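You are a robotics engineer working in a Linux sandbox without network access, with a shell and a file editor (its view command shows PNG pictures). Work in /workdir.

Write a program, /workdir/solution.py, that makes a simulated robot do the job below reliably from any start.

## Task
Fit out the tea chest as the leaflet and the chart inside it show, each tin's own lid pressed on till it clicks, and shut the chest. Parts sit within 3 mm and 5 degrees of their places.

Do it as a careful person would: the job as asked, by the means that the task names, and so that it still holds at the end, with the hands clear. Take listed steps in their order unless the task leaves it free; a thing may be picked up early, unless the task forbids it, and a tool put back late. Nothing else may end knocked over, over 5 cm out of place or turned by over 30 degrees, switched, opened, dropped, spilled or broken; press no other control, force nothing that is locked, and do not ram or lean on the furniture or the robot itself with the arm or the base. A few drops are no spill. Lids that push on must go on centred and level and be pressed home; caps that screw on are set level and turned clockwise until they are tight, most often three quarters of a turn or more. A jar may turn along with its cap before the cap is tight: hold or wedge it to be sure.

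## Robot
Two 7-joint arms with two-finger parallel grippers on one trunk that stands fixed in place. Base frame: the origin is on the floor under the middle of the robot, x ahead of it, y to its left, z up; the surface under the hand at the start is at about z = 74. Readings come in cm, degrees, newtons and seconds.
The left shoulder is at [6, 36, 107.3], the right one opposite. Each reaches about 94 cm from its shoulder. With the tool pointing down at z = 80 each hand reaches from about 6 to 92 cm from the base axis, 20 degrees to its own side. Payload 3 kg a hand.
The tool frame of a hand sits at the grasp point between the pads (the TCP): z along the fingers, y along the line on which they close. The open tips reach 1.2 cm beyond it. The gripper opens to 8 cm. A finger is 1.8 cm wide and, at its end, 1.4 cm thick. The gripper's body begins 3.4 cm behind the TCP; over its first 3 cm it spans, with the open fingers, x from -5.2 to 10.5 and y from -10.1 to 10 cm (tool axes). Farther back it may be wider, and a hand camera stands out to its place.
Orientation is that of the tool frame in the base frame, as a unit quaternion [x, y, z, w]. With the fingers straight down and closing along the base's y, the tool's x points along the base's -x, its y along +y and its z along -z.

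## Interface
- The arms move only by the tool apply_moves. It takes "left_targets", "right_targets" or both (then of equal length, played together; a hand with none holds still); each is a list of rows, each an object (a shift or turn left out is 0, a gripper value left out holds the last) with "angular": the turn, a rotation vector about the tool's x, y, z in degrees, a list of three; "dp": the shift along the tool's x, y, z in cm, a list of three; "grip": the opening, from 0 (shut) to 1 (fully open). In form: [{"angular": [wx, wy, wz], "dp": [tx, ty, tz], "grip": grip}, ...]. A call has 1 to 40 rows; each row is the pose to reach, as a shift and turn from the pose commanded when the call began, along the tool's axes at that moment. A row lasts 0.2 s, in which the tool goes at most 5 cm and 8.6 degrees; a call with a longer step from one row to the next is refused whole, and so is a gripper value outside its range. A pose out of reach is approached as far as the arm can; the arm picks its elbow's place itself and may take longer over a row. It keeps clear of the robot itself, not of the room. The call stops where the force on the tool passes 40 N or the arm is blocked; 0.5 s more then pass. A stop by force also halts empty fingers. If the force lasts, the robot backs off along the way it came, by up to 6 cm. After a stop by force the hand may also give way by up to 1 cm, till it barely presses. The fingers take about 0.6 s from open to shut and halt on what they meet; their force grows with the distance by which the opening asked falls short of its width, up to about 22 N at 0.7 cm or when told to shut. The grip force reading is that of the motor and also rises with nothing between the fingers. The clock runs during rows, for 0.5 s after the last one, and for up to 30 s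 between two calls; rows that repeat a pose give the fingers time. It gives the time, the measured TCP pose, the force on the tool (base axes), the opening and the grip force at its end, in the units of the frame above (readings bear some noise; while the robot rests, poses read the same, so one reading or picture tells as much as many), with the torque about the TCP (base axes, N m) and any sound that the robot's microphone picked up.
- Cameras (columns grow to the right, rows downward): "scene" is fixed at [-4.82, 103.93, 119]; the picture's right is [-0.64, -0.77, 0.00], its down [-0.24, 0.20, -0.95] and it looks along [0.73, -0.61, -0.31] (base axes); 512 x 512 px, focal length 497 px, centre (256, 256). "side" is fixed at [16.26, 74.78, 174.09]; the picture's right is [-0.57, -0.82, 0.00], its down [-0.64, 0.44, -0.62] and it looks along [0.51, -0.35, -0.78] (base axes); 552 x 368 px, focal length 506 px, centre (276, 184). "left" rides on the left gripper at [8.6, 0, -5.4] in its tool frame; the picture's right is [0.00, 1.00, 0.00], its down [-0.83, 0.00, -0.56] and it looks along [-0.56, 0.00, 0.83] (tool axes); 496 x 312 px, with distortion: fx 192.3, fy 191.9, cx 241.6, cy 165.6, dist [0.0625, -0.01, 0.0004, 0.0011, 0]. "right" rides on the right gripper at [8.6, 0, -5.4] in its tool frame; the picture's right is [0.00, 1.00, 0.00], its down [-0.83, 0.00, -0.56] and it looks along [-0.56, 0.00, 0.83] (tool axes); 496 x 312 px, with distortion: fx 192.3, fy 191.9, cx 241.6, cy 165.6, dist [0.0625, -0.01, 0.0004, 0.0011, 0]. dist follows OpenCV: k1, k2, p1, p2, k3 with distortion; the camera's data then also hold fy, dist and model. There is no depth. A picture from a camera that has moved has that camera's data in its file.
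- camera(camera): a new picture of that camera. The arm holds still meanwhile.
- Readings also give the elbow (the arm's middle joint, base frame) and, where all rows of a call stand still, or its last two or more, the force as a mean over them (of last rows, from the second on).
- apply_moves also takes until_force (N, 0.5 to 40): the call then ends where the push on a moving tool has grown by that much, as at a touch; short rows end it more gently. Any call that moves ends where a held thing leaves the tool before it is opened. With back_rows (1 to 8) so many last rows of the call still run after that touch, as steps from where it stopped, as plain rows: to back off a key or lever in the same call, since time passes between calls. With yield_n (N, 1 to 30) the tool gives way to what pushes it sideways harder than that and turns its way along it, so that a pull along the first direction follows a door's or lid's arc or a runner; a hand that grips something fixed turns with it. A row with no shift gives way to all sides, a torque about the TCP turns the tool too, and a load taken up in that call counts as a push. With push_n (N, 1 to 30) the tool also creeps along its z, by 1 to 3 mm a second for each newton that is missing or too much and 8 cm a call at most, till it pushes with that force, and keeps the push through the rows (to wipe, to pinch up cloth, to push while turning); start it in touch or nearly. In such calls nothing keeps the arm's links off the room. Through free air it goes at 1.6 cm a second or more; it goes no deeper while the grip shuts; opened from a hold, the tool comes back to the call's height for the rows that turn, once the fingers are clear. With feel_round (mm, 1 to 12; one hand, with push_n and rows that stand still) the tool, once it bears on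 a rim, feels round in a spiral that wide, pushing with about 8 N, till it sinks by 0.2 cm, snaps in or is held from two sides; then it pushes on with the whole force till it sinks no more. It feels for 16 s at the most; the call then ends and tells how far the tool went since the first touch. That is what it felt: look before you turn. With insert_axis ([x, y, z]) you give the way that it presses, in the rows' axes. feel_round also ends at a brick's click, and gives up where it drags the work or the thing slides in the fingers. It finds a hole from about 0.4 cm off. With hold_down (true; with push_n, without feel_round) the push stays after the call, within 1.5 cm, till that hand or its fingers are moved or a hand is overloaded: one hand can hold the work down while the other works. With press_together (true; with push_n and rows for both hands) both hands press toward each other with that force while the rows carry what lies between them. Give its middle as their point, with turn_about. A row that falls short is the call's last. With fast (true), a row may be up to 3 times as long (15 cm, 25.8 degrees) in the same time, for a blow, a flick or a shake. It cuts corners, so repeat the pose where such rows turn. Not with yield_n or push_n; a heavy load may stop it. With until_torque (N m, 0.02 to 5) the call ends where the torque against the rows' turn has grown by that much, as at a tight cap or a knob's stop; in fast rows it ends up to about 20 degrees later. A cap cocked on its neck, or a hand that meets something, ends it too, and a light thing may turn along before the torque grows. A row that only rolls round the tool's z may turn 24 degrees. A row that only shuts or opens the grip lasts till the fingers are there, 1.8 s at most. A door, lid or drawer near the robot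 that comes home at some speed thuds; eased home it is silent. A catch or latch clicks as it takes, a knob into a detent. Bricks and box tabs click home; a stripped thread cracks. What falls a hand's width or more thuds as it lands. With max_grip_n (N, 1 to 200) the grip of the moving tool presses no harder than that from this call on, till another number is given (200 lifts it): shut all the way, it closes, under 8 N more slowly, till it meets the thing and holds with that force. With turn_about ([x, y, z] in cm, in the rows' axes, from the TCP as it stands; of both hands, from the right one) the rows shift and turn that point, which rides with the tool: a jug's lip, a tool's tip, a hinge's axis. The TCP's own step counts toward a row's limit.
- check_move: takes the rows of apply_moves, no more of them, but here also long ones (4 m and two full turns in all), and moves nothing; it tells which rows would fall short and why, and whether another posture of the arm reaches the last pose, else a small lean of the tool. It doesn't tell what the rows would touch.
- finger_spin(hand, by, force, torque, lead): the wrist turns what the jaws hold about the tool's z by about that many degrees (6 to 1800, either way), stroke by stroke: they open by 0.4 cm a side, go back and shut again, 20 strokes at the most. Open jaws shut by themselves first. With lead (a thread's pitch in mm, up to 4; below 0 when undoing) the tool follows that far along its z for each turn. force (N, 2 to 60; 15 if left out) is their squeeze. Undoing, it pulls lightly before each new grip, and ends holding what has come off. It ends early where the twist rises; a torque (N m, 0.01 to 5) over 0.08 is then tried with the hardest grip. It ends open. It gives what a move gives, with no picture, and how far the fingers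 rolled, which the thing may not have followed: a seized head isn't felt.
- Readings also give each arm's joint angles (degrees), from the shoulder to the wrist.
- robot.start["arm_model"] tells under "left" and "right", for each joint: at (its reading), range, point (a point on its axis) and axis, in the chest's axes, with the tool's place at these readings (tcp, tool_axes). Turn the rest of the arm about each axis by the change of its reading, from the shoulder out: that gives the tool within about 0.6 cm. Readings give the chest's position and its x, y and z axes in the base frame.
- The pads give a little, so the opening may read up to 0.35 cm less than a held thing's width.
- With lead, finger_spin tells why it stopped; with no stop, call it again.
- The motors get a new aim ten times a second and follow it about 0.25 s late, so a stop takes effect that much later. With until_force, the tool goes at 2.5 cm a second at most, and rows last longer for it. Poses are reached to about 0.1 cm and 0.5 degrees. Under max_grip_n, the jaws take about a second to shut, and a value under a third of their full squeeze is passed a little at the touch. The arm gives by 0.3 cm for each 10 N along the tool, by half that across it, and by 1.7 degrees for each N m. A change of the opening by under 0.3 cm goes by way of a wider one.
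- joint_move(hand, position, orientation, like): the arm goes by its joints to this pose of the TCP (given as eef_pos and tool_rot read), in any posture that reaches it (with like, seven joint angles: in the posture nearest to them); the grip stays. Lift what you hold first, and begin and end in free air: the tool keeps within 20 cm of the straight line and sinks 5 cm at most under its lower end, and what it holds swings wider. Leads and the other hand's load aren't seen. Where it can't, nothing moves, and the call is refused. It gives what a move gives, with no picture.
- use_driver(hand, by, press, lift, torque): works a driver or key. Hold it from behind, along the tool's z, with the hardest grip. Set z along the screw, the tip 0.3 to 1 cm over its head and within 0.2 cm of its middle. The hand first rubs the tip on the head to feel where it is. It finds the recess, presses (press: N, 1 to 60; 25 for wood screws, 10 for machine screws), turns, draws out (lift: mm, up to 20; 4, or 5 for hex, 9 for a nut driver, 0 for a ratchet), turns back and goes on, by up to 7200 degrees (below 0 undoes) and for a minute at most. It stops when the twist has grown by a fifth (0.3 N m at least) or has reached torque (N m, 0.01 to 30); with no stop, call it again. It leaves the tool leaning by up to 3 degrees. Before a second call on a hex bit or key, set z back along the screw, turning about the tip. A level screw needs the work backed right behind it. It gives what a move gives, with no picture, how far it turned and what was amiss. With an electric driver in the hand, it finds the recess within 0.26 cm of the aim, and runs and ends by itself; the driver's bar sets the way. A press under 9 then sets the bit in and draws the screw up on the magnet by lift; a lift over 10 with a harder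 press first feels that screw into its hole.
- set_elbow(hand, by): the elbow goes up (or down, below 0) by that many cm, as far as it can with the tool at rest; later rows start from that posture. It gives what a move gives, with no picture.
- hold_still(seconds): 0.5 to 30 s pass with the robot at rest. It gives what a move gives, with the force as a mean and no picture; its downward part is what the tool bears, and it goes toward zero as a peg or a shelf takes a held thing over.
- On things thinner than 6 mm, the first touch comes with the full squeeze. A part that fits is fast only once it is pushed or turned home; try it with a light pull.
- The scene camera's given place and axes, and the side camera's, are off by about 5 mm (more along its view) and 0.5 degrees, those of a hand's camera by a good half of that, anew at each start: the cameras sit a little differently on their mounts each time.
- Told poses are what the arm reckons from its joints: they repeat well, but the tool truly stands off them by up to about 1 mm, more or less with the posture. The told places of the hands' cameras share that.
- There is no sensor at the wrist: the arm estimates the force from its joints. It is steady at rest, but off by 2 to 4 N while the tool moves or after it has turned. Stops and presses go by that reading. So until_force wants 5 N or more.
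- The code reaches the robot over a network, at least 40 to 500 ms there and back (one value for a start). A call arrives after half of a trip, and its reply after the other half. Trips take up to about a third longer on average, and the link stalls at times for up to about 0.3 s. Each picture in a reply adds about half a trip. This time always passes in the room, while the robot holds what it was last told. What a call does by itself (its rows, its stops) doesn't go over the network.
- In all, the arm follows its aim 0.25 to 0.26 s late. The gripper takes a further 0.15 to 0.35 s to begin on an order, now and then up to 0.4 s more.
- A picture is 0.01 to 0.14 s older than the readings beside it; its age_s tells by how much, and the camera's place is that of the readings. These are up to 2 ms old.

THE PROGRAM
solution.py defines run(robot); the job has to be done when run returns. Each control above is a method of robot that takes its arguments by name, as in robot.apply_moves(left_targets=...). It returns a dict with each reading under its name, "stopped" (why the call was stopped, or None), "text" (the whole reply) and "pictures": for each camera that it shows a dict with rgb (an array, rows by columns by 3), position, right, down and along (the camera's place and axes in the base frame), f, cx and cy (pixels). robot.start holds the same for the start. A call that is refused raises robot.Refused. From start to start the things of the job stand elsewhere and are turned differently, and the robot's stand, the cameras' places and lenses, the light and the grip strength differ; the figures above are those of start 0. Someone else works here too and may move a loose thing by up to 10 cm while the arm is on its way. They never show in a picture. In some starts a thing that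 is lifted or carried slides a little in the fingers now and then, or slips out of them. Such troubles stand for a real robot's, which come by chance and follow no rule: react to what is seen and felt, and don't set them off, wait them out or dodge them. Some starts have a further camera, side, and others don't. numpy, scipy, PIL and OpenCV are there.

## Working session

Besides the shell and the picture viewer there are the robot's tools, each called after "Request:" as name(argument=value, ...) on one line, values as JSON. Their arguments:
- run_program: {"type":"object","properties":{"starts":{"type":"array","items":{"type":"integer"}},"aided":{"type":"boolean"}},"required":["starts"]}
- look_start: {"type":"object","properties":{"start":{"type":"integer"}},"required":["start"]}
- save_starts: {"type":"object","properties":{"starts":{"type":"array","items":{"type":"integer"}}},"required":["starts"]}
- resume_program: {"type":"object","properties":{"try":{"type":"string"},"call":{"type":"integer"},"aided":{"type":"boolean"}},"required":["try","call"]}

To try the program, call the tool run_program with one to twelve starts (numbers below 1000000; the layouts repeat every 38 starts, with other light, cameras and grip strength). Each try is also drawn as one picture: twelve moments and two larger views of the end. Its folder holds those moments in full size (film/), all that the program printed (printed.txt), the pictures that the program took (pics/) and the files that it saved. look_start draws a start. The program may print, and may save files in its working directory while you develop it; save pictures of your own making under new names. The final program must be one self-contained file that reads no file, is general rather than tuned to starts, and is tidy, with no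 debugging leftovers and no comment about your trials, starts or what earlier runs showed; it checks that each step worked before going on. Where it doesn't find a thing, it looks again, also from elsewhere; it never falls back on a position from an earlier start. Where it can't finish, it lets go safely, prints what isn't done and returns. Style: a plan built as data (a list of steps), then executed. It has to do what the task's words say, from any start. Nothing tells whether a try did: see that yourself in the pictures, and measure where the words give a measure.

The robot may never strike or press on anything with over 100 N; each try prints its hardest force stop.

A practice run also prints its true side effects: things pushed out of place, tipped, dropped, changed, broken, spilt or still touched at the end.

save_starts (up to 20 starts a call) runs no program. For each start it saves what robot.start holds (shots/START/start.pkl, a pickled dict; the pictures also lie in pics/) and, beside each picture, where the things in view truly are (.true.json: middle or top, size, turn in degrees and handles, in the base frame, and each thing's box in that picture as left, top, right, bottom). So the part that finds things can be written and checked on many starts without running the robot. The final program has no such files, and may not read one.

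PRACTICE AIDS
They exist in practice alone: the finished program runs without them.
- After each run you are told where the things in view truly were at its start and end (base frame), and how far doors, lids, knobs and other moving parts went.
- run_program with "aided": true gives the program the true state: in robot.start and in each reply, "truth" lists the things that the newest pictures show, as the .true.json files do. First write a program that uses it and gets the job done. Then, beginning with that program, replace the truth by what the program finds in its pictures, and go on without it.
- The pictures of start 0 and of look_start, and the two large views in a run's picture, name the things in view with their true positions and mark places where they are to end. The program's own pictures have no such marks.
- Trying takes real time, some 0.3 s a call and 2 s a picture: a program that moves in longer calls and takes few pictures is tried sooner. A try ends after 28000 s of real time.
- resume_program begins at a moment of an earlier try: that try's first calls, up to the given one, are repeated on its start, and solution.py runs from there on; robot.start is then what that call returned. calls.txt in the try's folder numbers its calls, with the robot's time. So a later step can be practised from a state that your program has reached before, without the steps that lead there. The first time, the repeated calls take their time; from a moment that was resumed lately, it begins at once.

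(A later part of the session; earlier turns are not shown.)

Request:
run_program(starts=[33,34,36,38,39])

```text
start 33: the program ran to its end; ended at 796 s after 440 calls; force stops 0; side effects: none; picture: runs/038_start33/film.png
truly, at the start (base frame, cm): tea chest middle [69.4, 28.8, 76.7], turned -98.0 degrees; long divider middle [88.0, -3.9, 76.9], turned -94.0 degrees; short divider middle [83.5, 3.9, 76.9], turned -94.0 degrees; short divider middle [82.5, -11.0, 76.9], turned -94.0 degrees; short divider middle [78.0, -3.2, 76.9], turned -94.0 degrees; green tea tin middle [73.0, 49.4, 78.0], turned -104.0 degrees; red tea tin middle [64.0, 66.6, 78.0], turned -90.0 degrees; yellow tea tin middle [82.0, 58.0, 78.0], turned -76.0 degrees; blue tea tin middle [64.0, 49.4, 78.0], turned -104.0 degrees; white tea tin middle [73.0, 66.6, 78.0], turned -90.0 degrees; purple tea tin middle [64.0, 58.0, 78.0], turned -76.0 degrees; tea infuser middle [82.0, 66.6, 78.2], turned 180.0 degrees; small honey jar middle [73.0, 58.0, 78.1], turned -90.0 degrees; green tin lid middle [71.3, -2.8, 75.6], turned 176.0 degrees; red tin lid middle [62.2, -11.5, 75.6], turned 176.0 degrees; yellow tin lid middle [63.3, 6.9, 75.6], turned 176.0 degrees
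truly, at the end (base frame, cm): tea chest middle [69.6, 28.9, 76.7], turned -98.0 degrees; long divider middle [69.6, 28.9, 77.0], turned -98.0 degrees; short divider middle [70.5, 35.0, 77.0], turned -8.0 degrees; short divider middle [69.6, 28.9, 77.0], turned -8.0 degrees; green tea tin middle [74.0, 37.6, 78.1], turned -97.0 degrees; red tea tin middle [73.1, 31.5, 78.1], turned -99.0 degrees; yellow tea tin middle [72.3, 25.3, 78.1], turned -100.0 degrees; blue tea tin middle [67.8, 38.5, 78.1], turned -98.0 degrees; white tea tin middle [67.0, 32.4, 78.1], turned -98.0 degrees; purple tea tin middle [66.2, 26.3, 78.1], turned -98.0 degrees; tea infuser middle [71.3, 19.3, 78.3], turned 142.0 degrees; small honey jar middle [65.3, 20.1, 78.2], turned -99.0 degrees; green tin lid middle [74.0, 37.6, 80.9], turned -140.0 degrees; red tin lid middle [73.1, 31.5, 80.9], turned 138.0 degrees; yellow tin lid middle [72.3, 25.3, 80.9], turned 119.0 degrees; blue tin lid middle [67.8, 38.5, 80.9], turned 138.0 degrees
The tea chest is fitted out and shut.

start 34: the program ran to its end; ended at 703 s after 445 calls; force stops 0; side effects: none; picture: runs/038_start34/film.png
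truly, at the start (base frame, cm): tea chest middle [71.2, 27.9, 76.7], turned -88.0 degrees; long divider middle [88.0, -4.7, 76.9], turned -95.0 degrees; short divider middle [83.6, 3.1, 76.9], turned -95.0 degrees; short divider middle [82.4, -11.8, 76.9], turned -95.0 degrees; short divider middle [78.0, -3.9, 76.9], turned -95.0 degrees; green tea tin middle [73.0, 49.4, 78.0], turned -104.0 degrees; red tea tin middle [64.0, 66.6, 78.0], turned -90.0 degrees; yellow tea tin middle [82.0, 58.0, 78.0], turned -76.0 degrees; blue tea tin middle [64.0, 49.4, 78.0], turned -104.0 degrees; white tea tin middle [73.0, 66.6, 78.0], turned -90.0 degrees; purple tea tin middle [64.0, 58.0, 78.0], turned -76.0 degrees; tea infuser middle [82.0, 66.6, 78.2], turned 180.0 degrees; small honey jar middle [73.0, 58.0, 78.1], turned -90.0 degrees; green tin lid middle [71.3, -3.4, 75.6], turned 175.0 degrees; red tin lid middle [62.0, -11.8, 75.6], turned 175.0 degrees; yellow tin lid middle [63.5, 6.5, 75.6], turned 175.0 degrees
truly, at the end (base frame, cm): tea chest middle [71.4, 27.9, 76.7], turned -88.0 degrees; long divider middle [71.4, 27.9, 77.0], turned -87.0 degrees; short divider middle [71.1, 34.1, 77.0], turned 2.0 degrees; short divider middle [71.4, 27.9, 77.0], turned 3.0 degrees; short divider middle [71.7, 21.7, 77.0], turned 3.0 degrees; green tea tin middle [74.1, 37.3, 78.1], turned -88.0 degrees; red tea tin middle [74.4, 31.1, 78.1], turned -88.0 degrees; yellow tea tin middle [74.7, 24.9, 78.1], turned -88.0 degrees; blue tea tin middle [68.0, 37.1, 78.1], turned -87.0 degrees; white tea tin middle [68.2, 30.8, 78.1], turned -88.0 degrees; purple tea tin middle [68.5, 24.7, 78.1], turned -88.0 degrees; tea infuser middle [74.9, 18.7, 78.3], turned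 152.0 degrees; small honey jar middle [68.8, 18.4, 78.2], turned -88.0 degrees; green tin lid middle [74.1, 37.3, 80.9], turned -132.0 degrees; red tin lid middle [74.4, 31.1, 80.9], turned 148.0 degrees; yellow tin lid middle [74.7, 24.9, 80.9], turned 148.0 degrees
The tea chest is fitted out and shut.

start 36: the program ran to its end; ended at 921 s after 581 calls; force stops 0; side effects: none; picture: runs/038_start36/film.png
truly, at the start (base frame, cm): tea chest middle [69.2, 28.7, 76.7], turned -88.0 degrees; long divider middle [87.2, -5.2, 76.9], turned -92.0 degrees; short divider middle [82.5, 2.5, 76.9], turned -92.0 degrees; short divider middle [82.0, -12.5, 76.9], turned -92.0 degrees; short divider middle [77.2, -4.8, 76.9], turned -92.0 degrees; green tea tin middle [73.0, 49.4, 78.0], turned -104.0 degrees; red tea tin middle [64.0, 66.6, 78.0], turned -90.0 degrees; yellow tea tin middle [82.0, 58.0, 78.0], turned -76.0 degrees; blue tea tin middle [64.0, 49.4, 78.0], turned -104.0 degrees; white tea tin middle [73.0, 66.6, 78.0], turned -90.0 degrees; purple tea tin middle [64.0, 58.0, 78.0], turned -76.0 degrees; tea infuser middle [82.0, 66.6, 78.2], turned 180.0 degrees; small honey jar middle [73.0, 58.0, 78.1], turned -90.0 degrees; green tin lid middle [70.5, -4.6, 75.6], turned 178.0 degrees; red tin lid middle [61.6, -13.5, 75.6], turned 178.0 degrees; yellow tin lid middle [62.3, 4.9, 75.6], turned 178.0 degrees
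truly, at the end (base frame, cm): tea chest middle [69.3, 28.8, 76.7], turned -88.0 degrees; long divider middle [69.4, 28.8, 77.0], turned -88.0 degrees; short divider middle [69.2, 35.0, 77.0], turned 2.0 degrees; short divider middle [69.4, 28.8, 77.0], turned 2.0 degrees; short divider middle [69.6, 22.6, 77.0], turned 2.0 degrees; green tea tin middle [72.1, 38.3, 78.1], turned -88.0 degrees; red tea tin middle [72.4, 32.1, 78.1], turned -89.0 degrees; yellow tea tin middle [72.6, 25.8, 78.1], turned -88.0 degrees; blue tea tin middle [66.0, 38.0, 78.1], turned -88.0 degrees; white tea tin middle [66.2, 31.8, 78.1], turned -89.0 degrees; purple tea tin middle [66.3, 25.5, 78.1], turned -88.0 degrees; tea infuser middle [72.7, 19.5, 78.3], turned 152.0 degrees; small honey jar middle [66.6, 19.3, 78.2], turned -90.0 degrees; green tin lid middle [72.1, 38.3, 80.9], turned -133.0 degrees; red tin lid middle [72.4, 32.1, 80.9], turned 150.0 degrees; yellow tin lid middle [72.6, 25.8, 80.9], turned 158.0 degrees
Trying to fit the third short divider: the third short divider is not where it was.
Trying to fill cell 4 of the front row: the honey jar is not where it was.
Trying to shut the chest: the cover is not down.
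Trying to shut the chest: the chest is not where it was.
Trying to shut the chest: the left hand was short of its goal.
Trying to shut the chest: the left hand was short of its goal.
Trying to shut the chest: the left hand was short of its goal.
Trying to shut the chest: the left hand was short of its goal.
Not done: shut the chest

start 38: the program ran to its end; ended at 833 s after 470 calls; force stops 0; side effects: none; picture: runs/038_start38/film.png
truly, at the start (base frame, cm): tea chest middle [74.0, 27.5, 76.7], turned -77.0 degrees; long divider middle [87.5, -3.9, 76.9], turned -92.0 degrees; short divider middle [82.8, 3.7, 76.9], turned -92.0 degrees; short divider middle [82.3, -11.3, 76.9], turned -92.0 degrees; short divider middle [77.5, -3.6, 76.9], turned -92.0 degrees; green tea tin middle [73.2, 49.4, 78.0], turned -102.0 degrees; red tea tin middle [63.6, 66.3, 78.0], turned -88.0 degrees; yellow tea tin middle [81.9, 58.3, 78.0], turned -74.0 degrees; blue tea tin middle [64.2, 49.1, 78.0], turned -102.0 degrees; white tea tin middle [72.6, 66.6, 78.0], turned -88.0 degrees; purple tea tin middle [63.9, 57.7, 78.0], turned -74.0 degrees; tea infuser middle [81.6, 66.9, 78.2], turned -178.0 degrees; small honey jar middle [72.9, 58.0, 78.1], turned -88.0 degrees; green tin lid middle [70.8, -3.4, 75.6], turned 178.0 degrees; red tin lid middle [61.9, -12.3, 75.6], turned 178.0 degrees; yellow tin lid middle [62.6, 6.1, 75.6], turned 178.0 degrees
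truly, at the end (base frame, cm): tea chest middle [74.2, 27.3, 76.7], turned -77.0 degrees; long divider middle [74.2, 27.3, 77.0], turned -77.0 degrees; short divider middle [72.8, 33.3, 77.0], turned 13.0 degrees; short divider middle [74.2, 27.3, 77.0], turned 13.0 degrees; short divider middle [75.7, 21.3, 77.0], turned 13.0 degrees; green tea tin middle [75.0, 37.0, 78.1], turned -77.0 degrees; red tea tin middle [76.6, 31.1, 78.1], turned -77.0 degrees; yellow tea tin middle [78.0, 25.0, 78.1], turned -77.0 degrees; blue tea tin middle [69.1, 35.6, 78.1], turned -77.0 degrees; white tea tin middle [70.5, 29.5, 78.1], turned -76.0 degrees; purple tea tin middle [71.9, 23.6, 78.1], turned -76.0 degrees; tea infuser middle [79.4, 19.0, 78.3], turned 165.0 degrees; small honey jar middle [73.4, 17.5, 78.2], turned -77.0 degrees; green tin lid middle [75.0, 37.0, 80.9], turned -118.0 degrees; red tin lid middle [76.6, 31.1, 80.9], turned 162.0 degrees; yellow tin lid middle [78.0, 25.0, 80.9], turned 162.0 degrees
Trying to fill cell 2 of the front row: the white tin has left the hand.
The tea chest is fitted out and shut.

start 39: the program ran to its end; ended at 198 s after 146 calls; force stops 0; side effects: none; picture: runs/038_start39/film.png
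truly, at the start (base frame, cm): tea chest middle [73.5, 27.2, 76.7], turned -93.0 degrees; long divider middle [87.0, -6.2, 76.9], turned -97.0 degrees; short divider middle [83.0, 1.9, 76.9], turned -97.0 degrees; short divider middle [81.2, -13.0, 76.9], turned -97.0 degrees; short divider middle [77.1, -5.0, 76.9], turned -97.0 degrees; green tea tin middle [73.0, 49.4, 78.0], turned -104.0 degrees; red tea tin middle [64.0, 66.6, 78.0], turned -90.0 degrees; yellow tea tin middle [82.0, 58.0, 78.0], turned -76.0 degrees; blue tea tin middle [64.0, 49.4, 78.0], turned -104.0 degrees; white tea tin middle [73.0, 66.6, 78.0], turned -90.0 degrees; purple tea tin middle [64.0, 58.0, 78.0], turned -76.0 degrees; tea infuser middle [82.0, 66.6, 78.2], turned 180.0 degrees; small honey jar middle [73.0, 58.0, 78.1], turned -90.0 degrees; green tin lid middle [70.5, -4.2, 75.6], turned 173.0 degrees; red tin lid middle [60.8, -12.2, 75.6], turned 173.0 degrees; yellow tin lid middle [63.0, 6.0, 75.6], turned 173.0 degrees
truly, at the end (base frame, cm): tea chest middle [73.5, 27.2, 76.7], turned -93.0 degrees; long divider middle [91.1, -7.1, 74.3], turned -97.0 degrees; short divider middle [83.2, 1.8, 76.9], turned -97.0 degrees; short divider middle [81.3, -13.1, 76.9], turned -97.0 degrees; short divider middle [77.3, -5.0, 76.9], turned -97.0 degrees; green tea tin middle [73.0, 49.4, 78.0], turned -104.0 degrees; red tea tin middle [64.0, 66.6, 78.0], turned -90.0 degrees; yellow tea tin middle [82.0, 58.0, 78.0], turned -76.0 degrees; blue tea tin middle [64.0, 49.4, 78.0], turned -104.0 degrees; white tea tin middle [73.0, 66.6, 78.0], turned -90.0 degrees; purple tea tin middle [64.0, 58.0, 78.0], turned -76.0 degrees; tea infuser middle [82.0, 66.6, 78.2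], turned 180.0 degrees; small honey jar middle [73.0, 58.0, 78.1], turned -90.0 degrees; green tin lid middle [70.7, -4.2, 75.6], turned 173.0 degrees; red tin lid middle [61.0, -12.3, 75.6], turned 173.0 degrees; yellow tin lid middle [63.3, 6.0, 75.6], turned 173.0 degrees
Trying to fit the long divider: the long divider has left the hand.
Trying to fit the long divider: the tray of the dividers is not to be seen.
Trying to fit the long divider: the tray of the dividers is not to be seen.
Trying to fit the long divider: the tray of the dividers is not to be seen.
Trying to fit the long divider: the tray of the dividers is not to be seen.
Trying to fit the long divider: the tray of the dividers is not to be seen.
Not done: fit the long divider; fit the second short divider; fit the third short divider; fit the first short divider; push the tray back; fill cell 1 of the back row; fill cell 2 of the back row; fill cell 3 of the back row; fill cell 4 of the back row; fill cell 1 of the front row; fill cell 2 of the front row; fill cell 3 of the front row; fill cell 4 of the front row; press the green lid on; press the red lid on; press the yellow lid on; press the blue lid on; press the white lid on; press the purple lid on; shut the chest
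```

```bash
cd /workdir && ls runs/038_start36 runs/038_start39 && tail -60 runs/038_start36/calls.txt | cut -c1-200 && ls runs/038_start36/pics | tail -30
```

```text
runs/038_start36:
calls.txt
film
film.png
pics
printed.txt
solution.py

runs/038_start39:
calls.txt
film
film.png
pics
printed.txt
solution.py
522 846.9 s apply_moves
523 849.0 s apply_moves
524 850.5 s apply_moves
525 852.8 s apply_moves
526 852.9 s camera
527 855.0 s apply_moves
528 855.2 s camera
529 857.5 s apply_moves
530 860.2 s apply_moves
531 860.4 s camera
532 862.1 s apply_moves
533 862.2 s camera
534 863.9 s apply_moves
535 864.0 s camera
536 865.7 s apply_moves
537 865.9 s camera
538 868.5 s apply_moves
539 868.6 s camera
540 870.9 s apply_moves
541 871.0 s camera
542 873.0 s apply_moves
543 873.1 s camera
544 874.6 s apply_moves
545 874.7 s camera
546 877.8 s apply_moves
547 877.9 s camera
548 879.6 s apply_moves
549 881.9 s apply_moves
550 882.0 s camera
551 883.7 s apply_moves
552 883.8 s camera
553 885.6 s apply_moves
554 885.7 s camera
555 887.4 s apply_moves
556 887.5 s camera
557 890.1 s apply_moves
558 890.2 s camera
559 893.1 s apply_moves
560 893.2 s camera
561 895.3 s apply_moves
562 895.5 s camera
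563 897.0 s apply_moves
564 897.1 s camera
565 900.9 s apply_moves
566 901.0 s camera
567 903.1 s apply_moves
568 905.9 s apply_moves
569 907.1 s apply_moves
570 908.5 s apply_moves
571 909.9 s apply_moves
572 912.4 s apply_moves
573 912.5 s camera
574 914.6 s apply_moves
575 915.6 s apply_moves
576 916.5 s apply_moves
577 917.5 s apply_moves
578 918.4 s apply_moves
579 919.5 s apply_moves
580 920.3 s apply_moves
581 921.3 s apply_moves
592_left.json
592_left.png
594_left.json
594_left.png
596_left.json
596_left.png
598_left.json
598_left.png
600_left.json
600_left.png
603_left.json
603_left.png
605_left.json
605_left.png
607_left.json
607_left.png
609_left.json
609_left.png
611_left.json
611_left.png
613_left.json
613_left.png
616_left.json
616_left.png
618_left.json
618_left.png
620_left.json
620_left.png
627_left.json
627_left.png
```

View /workdir/runs/038_start36/film.png

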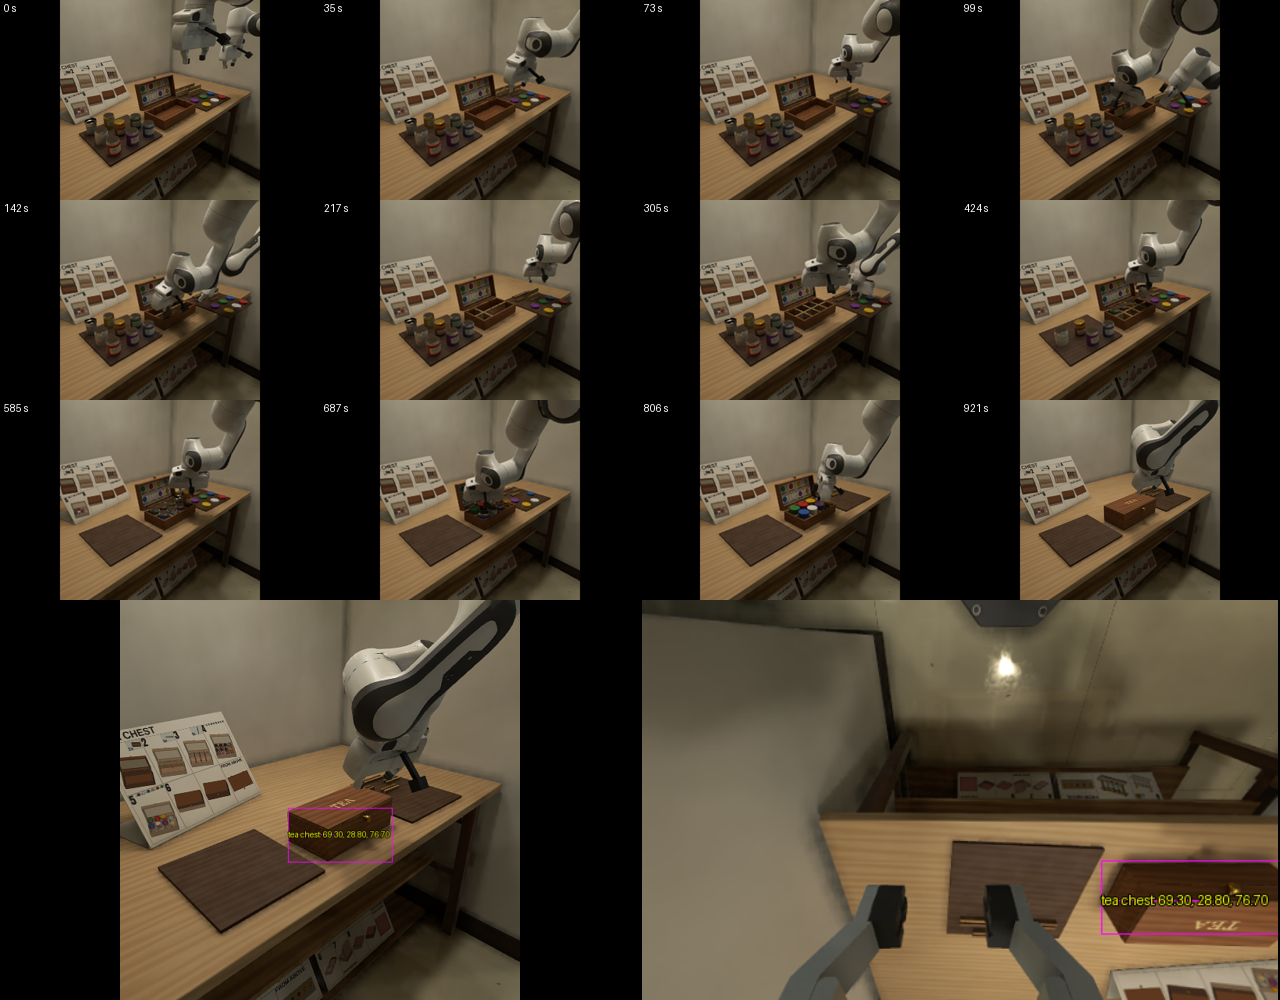

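View /workdir/runs/038_start39/film.png

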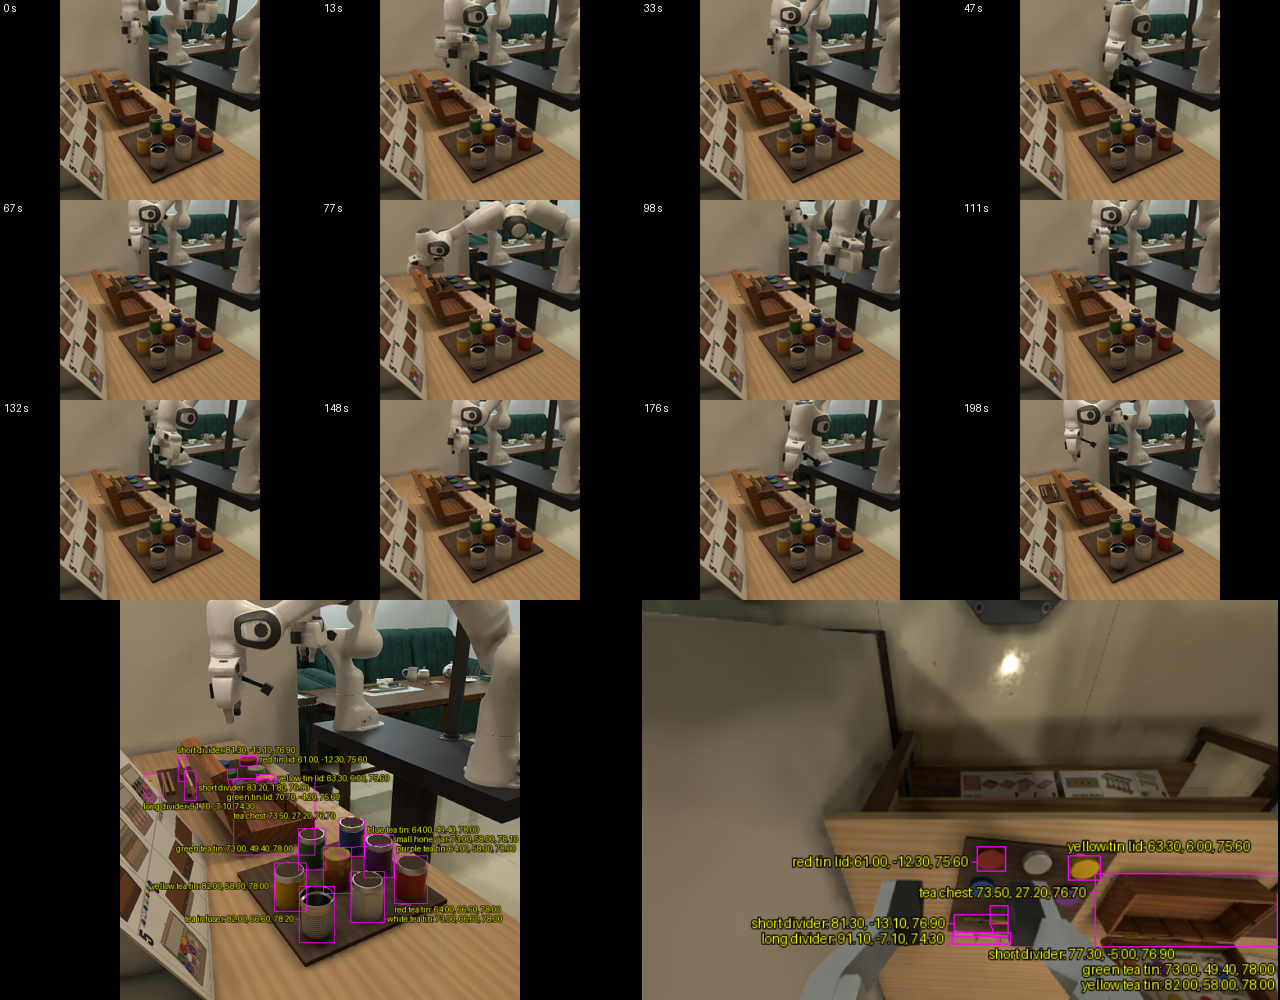

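```bash
cd /workdir && cat src/p6_job.py | head -400
```

```text
# ------------------------------------------------------------------ the steps

ENTRY = RIM - FLOOR
LID_SEAT = 5.2      # height of a lid's lower edge on its tin
PEEP = 3.4          # a thing lifted so far shows its label and is still in its cell
HOVER = 3.5         # height of the last look over a grip
CENTRED = 0.17      # a thing this near the middle of its cell is left alone
LABEL_NOISE = 1.0   # how far a reading of a label's turn may be off
HEAVY = 5.0         # no part weighs so much (N)
REACH_KEPT = 2.0    # the reach that the arm keeps in hand at the knob
SINGLE_VIEW = np.array([0.5, 1, 0.5, 1, 0.5, 0.5])      # how far one view is trusted, along and about the tool's axes
HUNTING_LOOKS = [*((heading, tool(Z * 20, 0, -8)) for heading in (-65, 0, 65)), (-20, tool((-8, 0, 14), 0, 12))]
HUNTING_GROUND = [(64, 14), (64, 38), (66, -10), (68, 62), (82, 10), (84, 44)]
MEETING = np.array([55, 13, 24])    # where the hands pass a thing on, with the height over the table


def cell_place(row, column):
    return Pose(((0.5 - row) * CELL, (1.5 - column) * CELL, FLOOR))


def plate_grip(plate):
    return tool((0, plate.offset, plate.height - 0.5), -90, 15)


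class Job(Bench):

    def look_round(self):
        self.left.mount = Pose()
        views = self.find_chest()
        chart = self.read_chart(self.calibrate(views))
        views += self.sweep(LOW_SURVEY)
        self.find_tray(views)
        self.take_stock(views)
        self.chart = chart

    def stand_back(self, empty_handed):
        """Gets both hands clear. With empty_handed, what is held is put back where it was taken."""
        if self.load and not self.holding():
            thing, self.load = self.load, None
            if not thing.fitted:
                thing.pose = self.left.pose * self.in_hand
                thing.lose()
        if self.load and self.load.fitted:
            self.left.feel(self.left.pose.moved(Z * (self.table + FLOOR - 0.3 - self.held().p[2])), 0.6)
            self.let_go(self.left.opening + 0.8)
        if self.chest:
            self.get_clear()
        self.park_right()
        if self.load and (empty_handed or self.load.lost_at):
            self.put_back()

    def recover(self, afresh):
        self.stand_back(afresh)
        if self.chart:
            self.survey()
        if afresh and self.wanted and not self.wanted.fitted:
            self.wanted.lose()

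    def wind_up(self):
        """Leaves unfinished work with empty hands, and the tray where it was."""
        self.stand_back(True)
        if self.tray and np.linalg.norm(self.tray.p - self.tray_home.p) > 3:
            self.return_tray()

    def draw_chest(self):
        """Where the chest stands at the end of the arm's reach, draws it a little nearer by its front wall."""
        hand, grip = self.left, tool((-(CHEST_HALF[0] + LINER_HALF[0]) / 2, 0, RIM - 0.4), -90, 15)
        if hand.spare_reach(self.chest * Pose(Z * FLOOR) * plate_grip(LONG)) > 4:
            return
        self.check_chest(self.look_from([(self.chest * grip).moved(Z * HOVER)], 3.5))
        self.go(self.chest * grip, step=0.5, until_force=GUARD)
        hand.grip(0)
        drawn = self.chest * Pose(X * -4.5)
        hand.move(drawn * grip, step=0.5)
        hand.grip(3.5)
        self.follow_chest(drawn)
        self.check_chest(self.look_from([self.chest * CHEST_LOOKS[1]]))

    # ---- the tray

    def slide_tray(self, goal):
        """The right hand takes the tray by the rails of its nearest holder."""
        grip = Pose((*HOLDERS["first short divider"], 0)) * tool((0, -2.6, TRAY_TOP + 1.6), 90, 8)
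        hand, start = self.right, self.tray * grip
        self.travel(self.chest * tool((-10, 4, 18), -40, 10), opening=8)
        if hand.move(start.moved(Z * 16), start.moved(Z * 3.6), opening=3.3):
            hand.settle(start.moved(Z * 3.2))
            if hand.move(start, step=0.5, until_force=GUARD):
                hand.grip(0)
                if abs(hand.opening - RAILS_WIDTH) < 0.4:
                    hand.move(hand.pose.moved(Z * 0.03), goal * grip, step=0.8)
                    self.follow_tray(Pose.flat(*(hand.pose * grip.inverse()).p[:2], self.table, goal.yaw))
                hand.grip(3.3)
        hand.move(hand.pose.moved(Z * 4), hand.pose.moved(Z * 16), PARKED)
        view = self.look_from([self.tray * tool((-5, y, z), -25, 0) for y, z in ((6, 20), (2, 20), (6, 26))])
        found = fit([view], lambda eye: tray_outline(()), self.tray, (1, 1, 0, 0, 0, 3), (10, 6, 3, 2))
        self.follow_tray(found.pose)
        if found.support < 0.5 or np.linalg.norm(self.tray.p - goal.p) > 1.5:
            raise Setback("the tray is not where it should be")

    def draw_tray(self):
        """Draws it just so far that the left hand reaches each divider and keeps clear of the chest."""
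        plates = [thing for thing in self.things.values() if isinstance(thing.shape, Plate)]
        grips = [plate.pose * plate_grip(plate.shape) for plate in plates if not plate.fitted]
        loose = [thing for thing in self.things.values() if not thing.fitted]

        def merit(place):
            poses = [grip.moved(place.p - self.tray.p + Z * z) for grip in grips for z in (0, 4, 8)]
            return (min(*map(self.left.spare_reach, poses[::3]), self.room(poses, 2.8, loose) - 0.5, 1.2)
                    - 0.01 * np.linalg.norm(place.p - self.tray_home.p))

        self.slide_tray(max((self.tray_home.moved((-x, -y, 0)) for x in range(6, 16) for y in range(8)), key=merit))

    def return_tray(self):
        self.slide_tray(self.tray_home)

    # ---- picking up and putting down

    def pick(self, thing, grip, lift=2.0):
        """Goes down from over the grip, shuts and lifts."""
        hand = self.left
        self.go(grip, step=0.5, until_force=GUARD)
        held = hand.pose.inverse() * thing.pose
        self.seize(thing, held.moved(-Y * held(Z * thing.shape.height)[1]), 2 * thing.shape.radius, 0.6)
        self.go(hand.pose.moved(Z * lift), step=0.7)

    def seize(self, thing, in_hand, width, slack):
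        """Shuts the left hand on a thing of that width."""
        hand, opening = self.left, self.left.opening
        hand.grip(0)
        if not self.holding() or abs(hand.opening - width) > slack:
            hand.grip(opening)
            raise Setback(f"the fingers missed the {thing.name}")
        self.load, self.in_hand, self.taken_from = thing, in_hand, hand.pose * in_hand

    def put_back(self):
        """Sets the load down where it was taken, feeling from side to side for a holder."""
        hand, goal = self.left, self.taken_from * self.in_hand.inverse()
        self.travel(goal.moved(Z * 3))
        hand.settle(goal.moved(Z * 2))
        feeling = [goal.moved(Z * z + goal.R[:, 1] * 0.2 * (-1) ** k) for k, z in enumerate(np.arange(1.5, 0.6, -0.15))]
        hand.move(*feeling, goal.moved(Z * 0.5), goal.moved(Z * -0.3), step=0.15, until_force=GUARD + 3)
        self.let_go(hand.opening + 1.6)
        self.go(hand.pose.moved(Z * 3), step=1.2)

    def bring(self, place, shift=0):
        """The pose of the hand that holds its load at a place in the chest, or so far from it."""
        return self.chest * place.moved(shift) * self.in_hand.inverse()

    def height_over(self, place):
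        return self.held().p[2] - self.table - place.p[2]

    def check_load(self, views):
        """Finds how the load sits in the fingers. Gives the angle by which it has swung between them."""
        held, thing, hand = self.in_hand, self.load, self.left
        sigma, views = (0.3, 0.12, 0.3, 0.7, 3, 0.7), [view.behind(self.bodies() + self.ground()) for view in views]

        def outline(eye):
            return placed(thing.shape.outline(held.inverse()(eye)), held)

        def merit(found):
            change = hand.pose.inverse() * found.pose
            return found.count * (1 - 0.25 * np.linalg.norm(change.p) - 0.01 * np.linalg.norm(change.spin()))

        def likeliest(guesses):
            return max((fit(views, outline, guess, sigma, (8, 5, 3, 2)) for guess in guesses), key=merit).pose

        pose = likeliest(hand.pose.nudged((0, 0, slid, 0, swung, 0))
                         for swung in (0, -5, 5, -12, 12) for slid in (0, -0.25, 0.25, -0.5, 0.5))
        pose = likeliest(pose * Pose(0.12 * way) for way in (0 * X, X, -X, Y, -Y, Z, -Z))
        found = fit(views, outline, pose, sigma, (2, 1.5))
        change = hand.pose.inverse() * found.pose
        _say("   in hand", _r(change.p), _r(change.spin(), 1), round(found.support, 2), found.count)
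        shifted = np.linalg.norm(change.p) > 0.4 or np.linalg.norm(change.spin()) > 2.5
        if found.support < (0.62 if shifted and len(views) == 1 else 0.4):
            raise Setback(f"the {thing.name} is not to be made out in the fingers")
        trust = 1 if shifted or len(views) > 1 else SINGLE_VIEW
        self.in_hand = Pose().nudged(trust * np.r_[change.p, change.spin()]) * held
        turned = label_yaw(views[0], thing, found.pose * held) if thing.label else None
        if thing.label: _say("   held label", turned, 1)
        if turned is not None and abs(turned) < 15:
            self.in_hand = self.in_hand * Pose.flat(0, 0, 0, turned - np.clip(turned, -LABEL_NOISE, LABEL_NOISE))
        elif turned is not None and not thing.fitted:
            raise Setback(f"the {thing.name} has turned in the fingers")
        return change.spin()[1]

    def let_go(self, opening):
        self.load.pose, self.load = self.held(), None
        self.left.grip(opening)

    # ---- things that have fallen or strayed

    def look_over(self, spot):
        """Views of a spot on the table from all round, which know what may hide a thing there."""
        nearer, views = unit((self.left.shoulder - spot) * (1, 1, 0)), []
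        known = self.ground() + self.bodies([thing for thing in self.things.values() if thing.lost_at])
        for heading, look in HUNTING_LOOKS:
            poses = [Pose.flat(*(spot + k * nearer), heading) * look.nudged((0, 0, 0, 0, -k, 0))
                     for k in range(0, 19, 3)]
            if max(map(self.fitness, poses)) > 0.5:
                views.append(self.look_from(poses).beyond(known))
        return views

    def hunt(self, thing):
        """Looks for a thing, however it lies: first where it was last, then all over the table."""
        likely = 0.45 if isinstance(thing.shape, Plate) else 0.28
        hints = [pose for pose in (thing.pose, thing.lost_at) if pose]
        middle, best = Z * thing.shape.height / 2, (likely, None)
        thing.lose()
        for spot in [pose(middle) for pose in hints] + HUNTING_GROUND:
            for _ in range(3):
                spot = np.array([*spot[:2], self.table])
                views = self.look_over(spot)
                if len(views) < 2:
                    break
                pose, merit = locate(views, thing, spot, hints)
                _say("   hunt", thing.name, _r(spot, 0), _r(pose(middle), 1), round(pose.tilt), round(pose.yaw), round(merit, 2))
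                if merit < likely - 0.06 or self.left.spare_reach(tool(pose(middle), 0, 20)) < -3:
                    break
                hints.append(pose)
                if np.linalg.norm((pose(middle) - spot)[:2]) < 6:
                    best = max(best, (merit, pose), key=lambda find: find[0])
                    break
                spot = pose(middle)
            if best[0] > likely + 0.12:
                break
        thing.pose = best[1]
        if thing.pose is None:
            raise Missing(f"the {thing.name} is not to be seen")

    def fetch(self, thing):
        """Sees to it that the thing is known to stand upright, on the table or a tray."""
        self.wanted = thing
        if thing.pose is not None and not thing.lost_at:
            return
        self.hunt(thing)
        pose = thing.pose
        outside = pose.p[2] < self.table + TRAY_TOP + 0.4 and CHEST_BOX.gap(self.chest.inverse()(pose.p)) > 0
        crosswise = isinstance(thing.shape, Plate) and abs(wrap(pose.yaw, 180)) > 20
        if pose.tilt < 4 and outside and not crosswise:
            thing.pose, thing.lost_at = Pose.flat(*pose(Z)[:2], self.surface(pose), wrap(pose.yaw, 180)), None
        else:
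            self.set_up(thing)

    def space(self, hand, pose, opening, thing):
        """The room that a hand has at a pose low over the table, with a thing between its fingers."""
        points = pose(hand_points(opening))
        return min(gap(points, self.bodies([thing])), gap(points + Z * 0.35, self.ground()), hand.spare_reach(pose))

    def grips_at(self, thing, pose, grips):
        """Those of the grips for which the left hand has room on a thing at this pose, each with its merit."""
        for grip in grips:
            goal = pose * grip.pose
            if goal.tilt < 135:
                continue
            space = min(self.space(self.left, goal * Pose(Z * z), grip.width + 1.4, thing) for z in (0, -3))
            least = min(space, thing.shape.gap(grip.pose(BODY_POINTS)).min(), 0.4)
            handy = grip.pose.tilt > 145 and not (thing.faces() and abs(grip.pose.heading + 10) > 80)
            if least > 0:
                yield (least + 0.03 * min(space, 1.5) + 0.2 * handy - 0.004 * grip.askew - 0.003 * (180 - goal.tilt)
                       - 0.01 * abs(grip.pose.p[1]) - 0.0002 * abs(goal.heading + 20)), grip

    def any_grip(self, thing):
        """The best way for the left hand to take a thing as it lies, or None if there is no room for any."""
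        for _, grip in sorted(self.grips_at(thing, thing.pose, thing.shape.grips()), key=lambda option: -option[0]):
            if grip.pose.tilt > 145 or self.meeting(thing.shape, grip.settled or grip.pose, grip.width):
                _say("   any grip", _r(grip.pose.p), round(grip.pose.tilt), grip.askew, round((thing.pose * grip.pose).heading), round((thing.pose * grip.pose).tilt), _)
                return grip
        return None

    def drag(self, thing):
        """The shut fingertips draw a thing to where the hand has room to take it."""
        hand, points = self.left, thing.pose(thing.shape.points())
        walls, grips = self.bodies([thing]) + self.ground(), thing.shape.grips()[::3]
        top = Pose((*points.mean(0)[:2], points[:, 2].max() + 1.2))
        start = max((top * tool(Z * 0, yaw, pitch) for yaw in range(-90, 91, 15) for pitch in (0, 10, 20)),
                    key=lambda pose: min(self.space(hand, pose, 0, thing), 1.0) + 0.01 * pose.tilt)

        def merit(way):
            room = min(min(gap(points + way * share + Z * 0.4, walls), hand.spare_reach(start.moved(way * share)))
                       for share in (0.3, 0.6, 1))
            if room < -0.1 or (top.p + way)[0] < min(top.p[0], TABLE_FRONT + 5):
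                return -2 + min(room, 0)
            return max((merit for merit, _ in self.grips_at(thing, thing.pose.moved(way), grips)), default=-1)

        way = max((turn(Z, yaw) @ X * length for length in (2.5, 5) for yaw in range(0, 360, 45)), key=merit)
        _say("   note drag", _r(way), start.heading, start.tilt, merit(way))
        self.travel(start.moved(Z * 1), 0)
        hand.play([{}] * 12, push_n=6)
        hand.move(hand.pose.moved(way), step=0.3, push_n=6)
        thing.pose = thing.pose.moved(way)

    def free_place(self, hand, thing, grip):
        """A place on the tray where that hand can stand the thing up, with its front to the robot if that is known."""
        others = self.bodies([thing]) + [(self.tray, box) for box in RAILS]
        places = [self.tray * Pose.flat(x, y, TRAY_TOP) for x in np.arange(-11.6, 0, 1.43)
                  for y in (range(-2, 3, 2) if thing.shape is LONG else np.arange(-9.2, 10, 2.3))]
        rooms = {place: min(gap(place(thing.shape.points()), others), 1.5)
                 - 0.01 * np.linalg.norm(place.p - self.tray.p) for place in places}

        def merit(place, yaw):
            space = self.space(hand, place * Pose.flat(0, 0, 0, yaw) * grip, hand.opening + 1, thing)
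            return min(space, rooms[place], 0.6) + 0.1 * rooms[place] - (0.003 if thing.faces() else 0.0001) * abs(yaw)

        yaws = range(-180, 180, 180 if isinstance(thing.shape, Plate) else 15)
        place, yaw = max(itertools.product(sorted(places, key=rooms.get)[-6:], yaws),
                         key=lambda option: merit(*option))
        _say("   place", _r(self.tray.inverse()(place.p)), yaw, merit(place, yaw))
        return place * Pose.flat(0, 0, 0, yaw)

    def meeting(self, shape, held, opening):
        """A grip of the right hand on the top of what the left hand holds so, and the thing's pose for it; or None."""
        holder, options = hand_solids(held, opening + 1.2), []
        for grip in shape.grips():
            if grip.pose.tilt < 145 or grip.askew or abs(grip.pose.p[1]) > 5:
                continue
            apart = min(gap(grip.pose(hand_points(grip.width + spare) - Z * back), holder)
                        for spare, back in ((0, 0), (2.4, 0), (2.4, 2)))
            across = unit(grip.pose.R[:, 2] - held.R[:, 2] + 1e-9)
            for up in (-Z, *(turn(Z, yaw) @ X for yaw in range(0, 360, 45))):
                ahead = np.cross(across, held.R @ up)
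                if apart < 0.2 or np.linalg.norm(ahead) < 0.2:
                    continue
                R = unit([ahead, across, np.cross(ahead, across)])
                pose = Pose(MEETING + Z * self.table - R @ (held.p + grip.pose.p) / 2, R)
                give, take = pose * held, pose * grip.pose
                room = min(apart, self.left.spare_reach(give), self.right.spare_reach(take), 0.8)
                if room > 0:
                    options.append((room + 0.01 * min(give.tilt, take.tilt, 125) + 0.004 * grip.pose.tilt
                                    - 0.002 * max(abs(give.heading + 20), abs(take.heading)), (grip, pose)))
        return max(options, key=lambda option: option[0], default=(0, None))[1]

    def hand_over(self, grip, pose):
        """The right hand takes the left hand's load by that grip and at that pose."""
        left, right = self.left, self.right
        give, take = pose * self.in_hand.inverse(), pose * grip.pose
        _say("   meeting", _r(grip.pose.p), grip.pose.tilt, [(round(p.heading), round(p.tilt)) for p in (give, take)])
        midway, before = tool(give.p, give.heading - left.roll(give) / 2), take.nudged((0, 0, -7, 0, 0, 0))
        self.travel(midway)
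        self.go(give, step=2.5)
        aside = tool(before.p - Y * 12, take.heading - right.roll(take) / 2)
        if not right.move(aside, before, opening=grip.width + 2.4):
            raise Setback(f"the right hand was {right.stopped}")
        right.move(take, step=0.6, until_force=GUARD)
        if np.linalg.norm(right.pose.p - take.p) < 0.5 and self.holding():
            right.grip(0)
        if not 0.25 < right.opening < grip.width + 0.6:
            right.grip(grip.width + 2.4)
            right.move(before, step=1.5)
            raise Setback(f"the right hand missed the {self.load.name}")
        self.let_go(left.opening + 1.2)
        left.move(left.pose.nudged((0, 0, -6, 0, 0, 0)), step=1.0)
        left.move(midway.moved((-4, 22, 6)))

    def set_up(self, thing):
        """Takes a thing as it lies and stands it on the tray; the right hand helps to turn it over."""
        hand, grip = self.left, self.any_grip(thing)
        if grip is None:
            self.drag(thing)
            raise Setback(f"the {thing.name} lay where the hand had no room to take it")
        goal = thing.pose * grip.pose
        self.travel(goal.nudged((0, 0, -4, 0, 0, 0)), grip.width + 1.4)
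        if not hand.feel(goal, 0.7):
            hand.move(hand.pose.nudged((0, 0, -0.12, 0, 0, 0)))
        if np.linalg.norm(hand.pose.p - goal.p) > 0.7:
            raise Setback(f"the fingers did not get round the {thing.name}")
        held = Pose(hand.pose.inverse()(goal.p)) * (grip.settled or grip.pose).inverse()
        self.seize(thing, held, grip.width, 1.0)
        self.go(hand.pose.moved(Z * 3), step=0.7)
        if hand.force[2] < -HEAVY:
            self.attempt(hand.pose.moved(Z * -3), step=0.7)
            self.let_go(grip.width + 1.4)
            thing.lose()
            raise Setback(f"the {thing.name} is stuck where it lies")
        if grip.pose.tilt > 145:
            grip = held.inverse()
            place = self.free_place(hand, thing, grip)
            self.travel((place * grip).moved(Z * 3))
        else:
            second, pose = self.meeting(thing.shape, grip.settled or grip.pose, grip.width)
            self.hand_over(second, pose)
            hand, grip = self.right, second.pose
            place = self.free_place(hand, thing, grip)
            over = (place * grip).moved(Z * 3)
            hand.move(Pose(hand.pose.p, over.R), over.moved(Z * 9), over, step=2.5)
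        hand.feel((place * grip).moved(Z * -1), 1.6)
        thing.pose, self.load = hand.pose * grip.inverse(), None
        stands = hand.opening > 0.25 and np.linalg.norm(thing.pose.p - place.p) < 1.2
        hand.grip(hand.opening + 1.2)
        hand.move(hand.pose.moved(Z * 3), step=0.6)
        hand.move(hand.pose.moved(Z * 8))
        self.park_right()
        if not stands:
            thing.lose()
            raise Setback(f"the {thing.name} was not stood up")
        thing.pose, thing.lost_at = Pose.flat(*place.p, self.tray.yaw), None

    # ---- the dividers

    def take_divider(self, thing):
```

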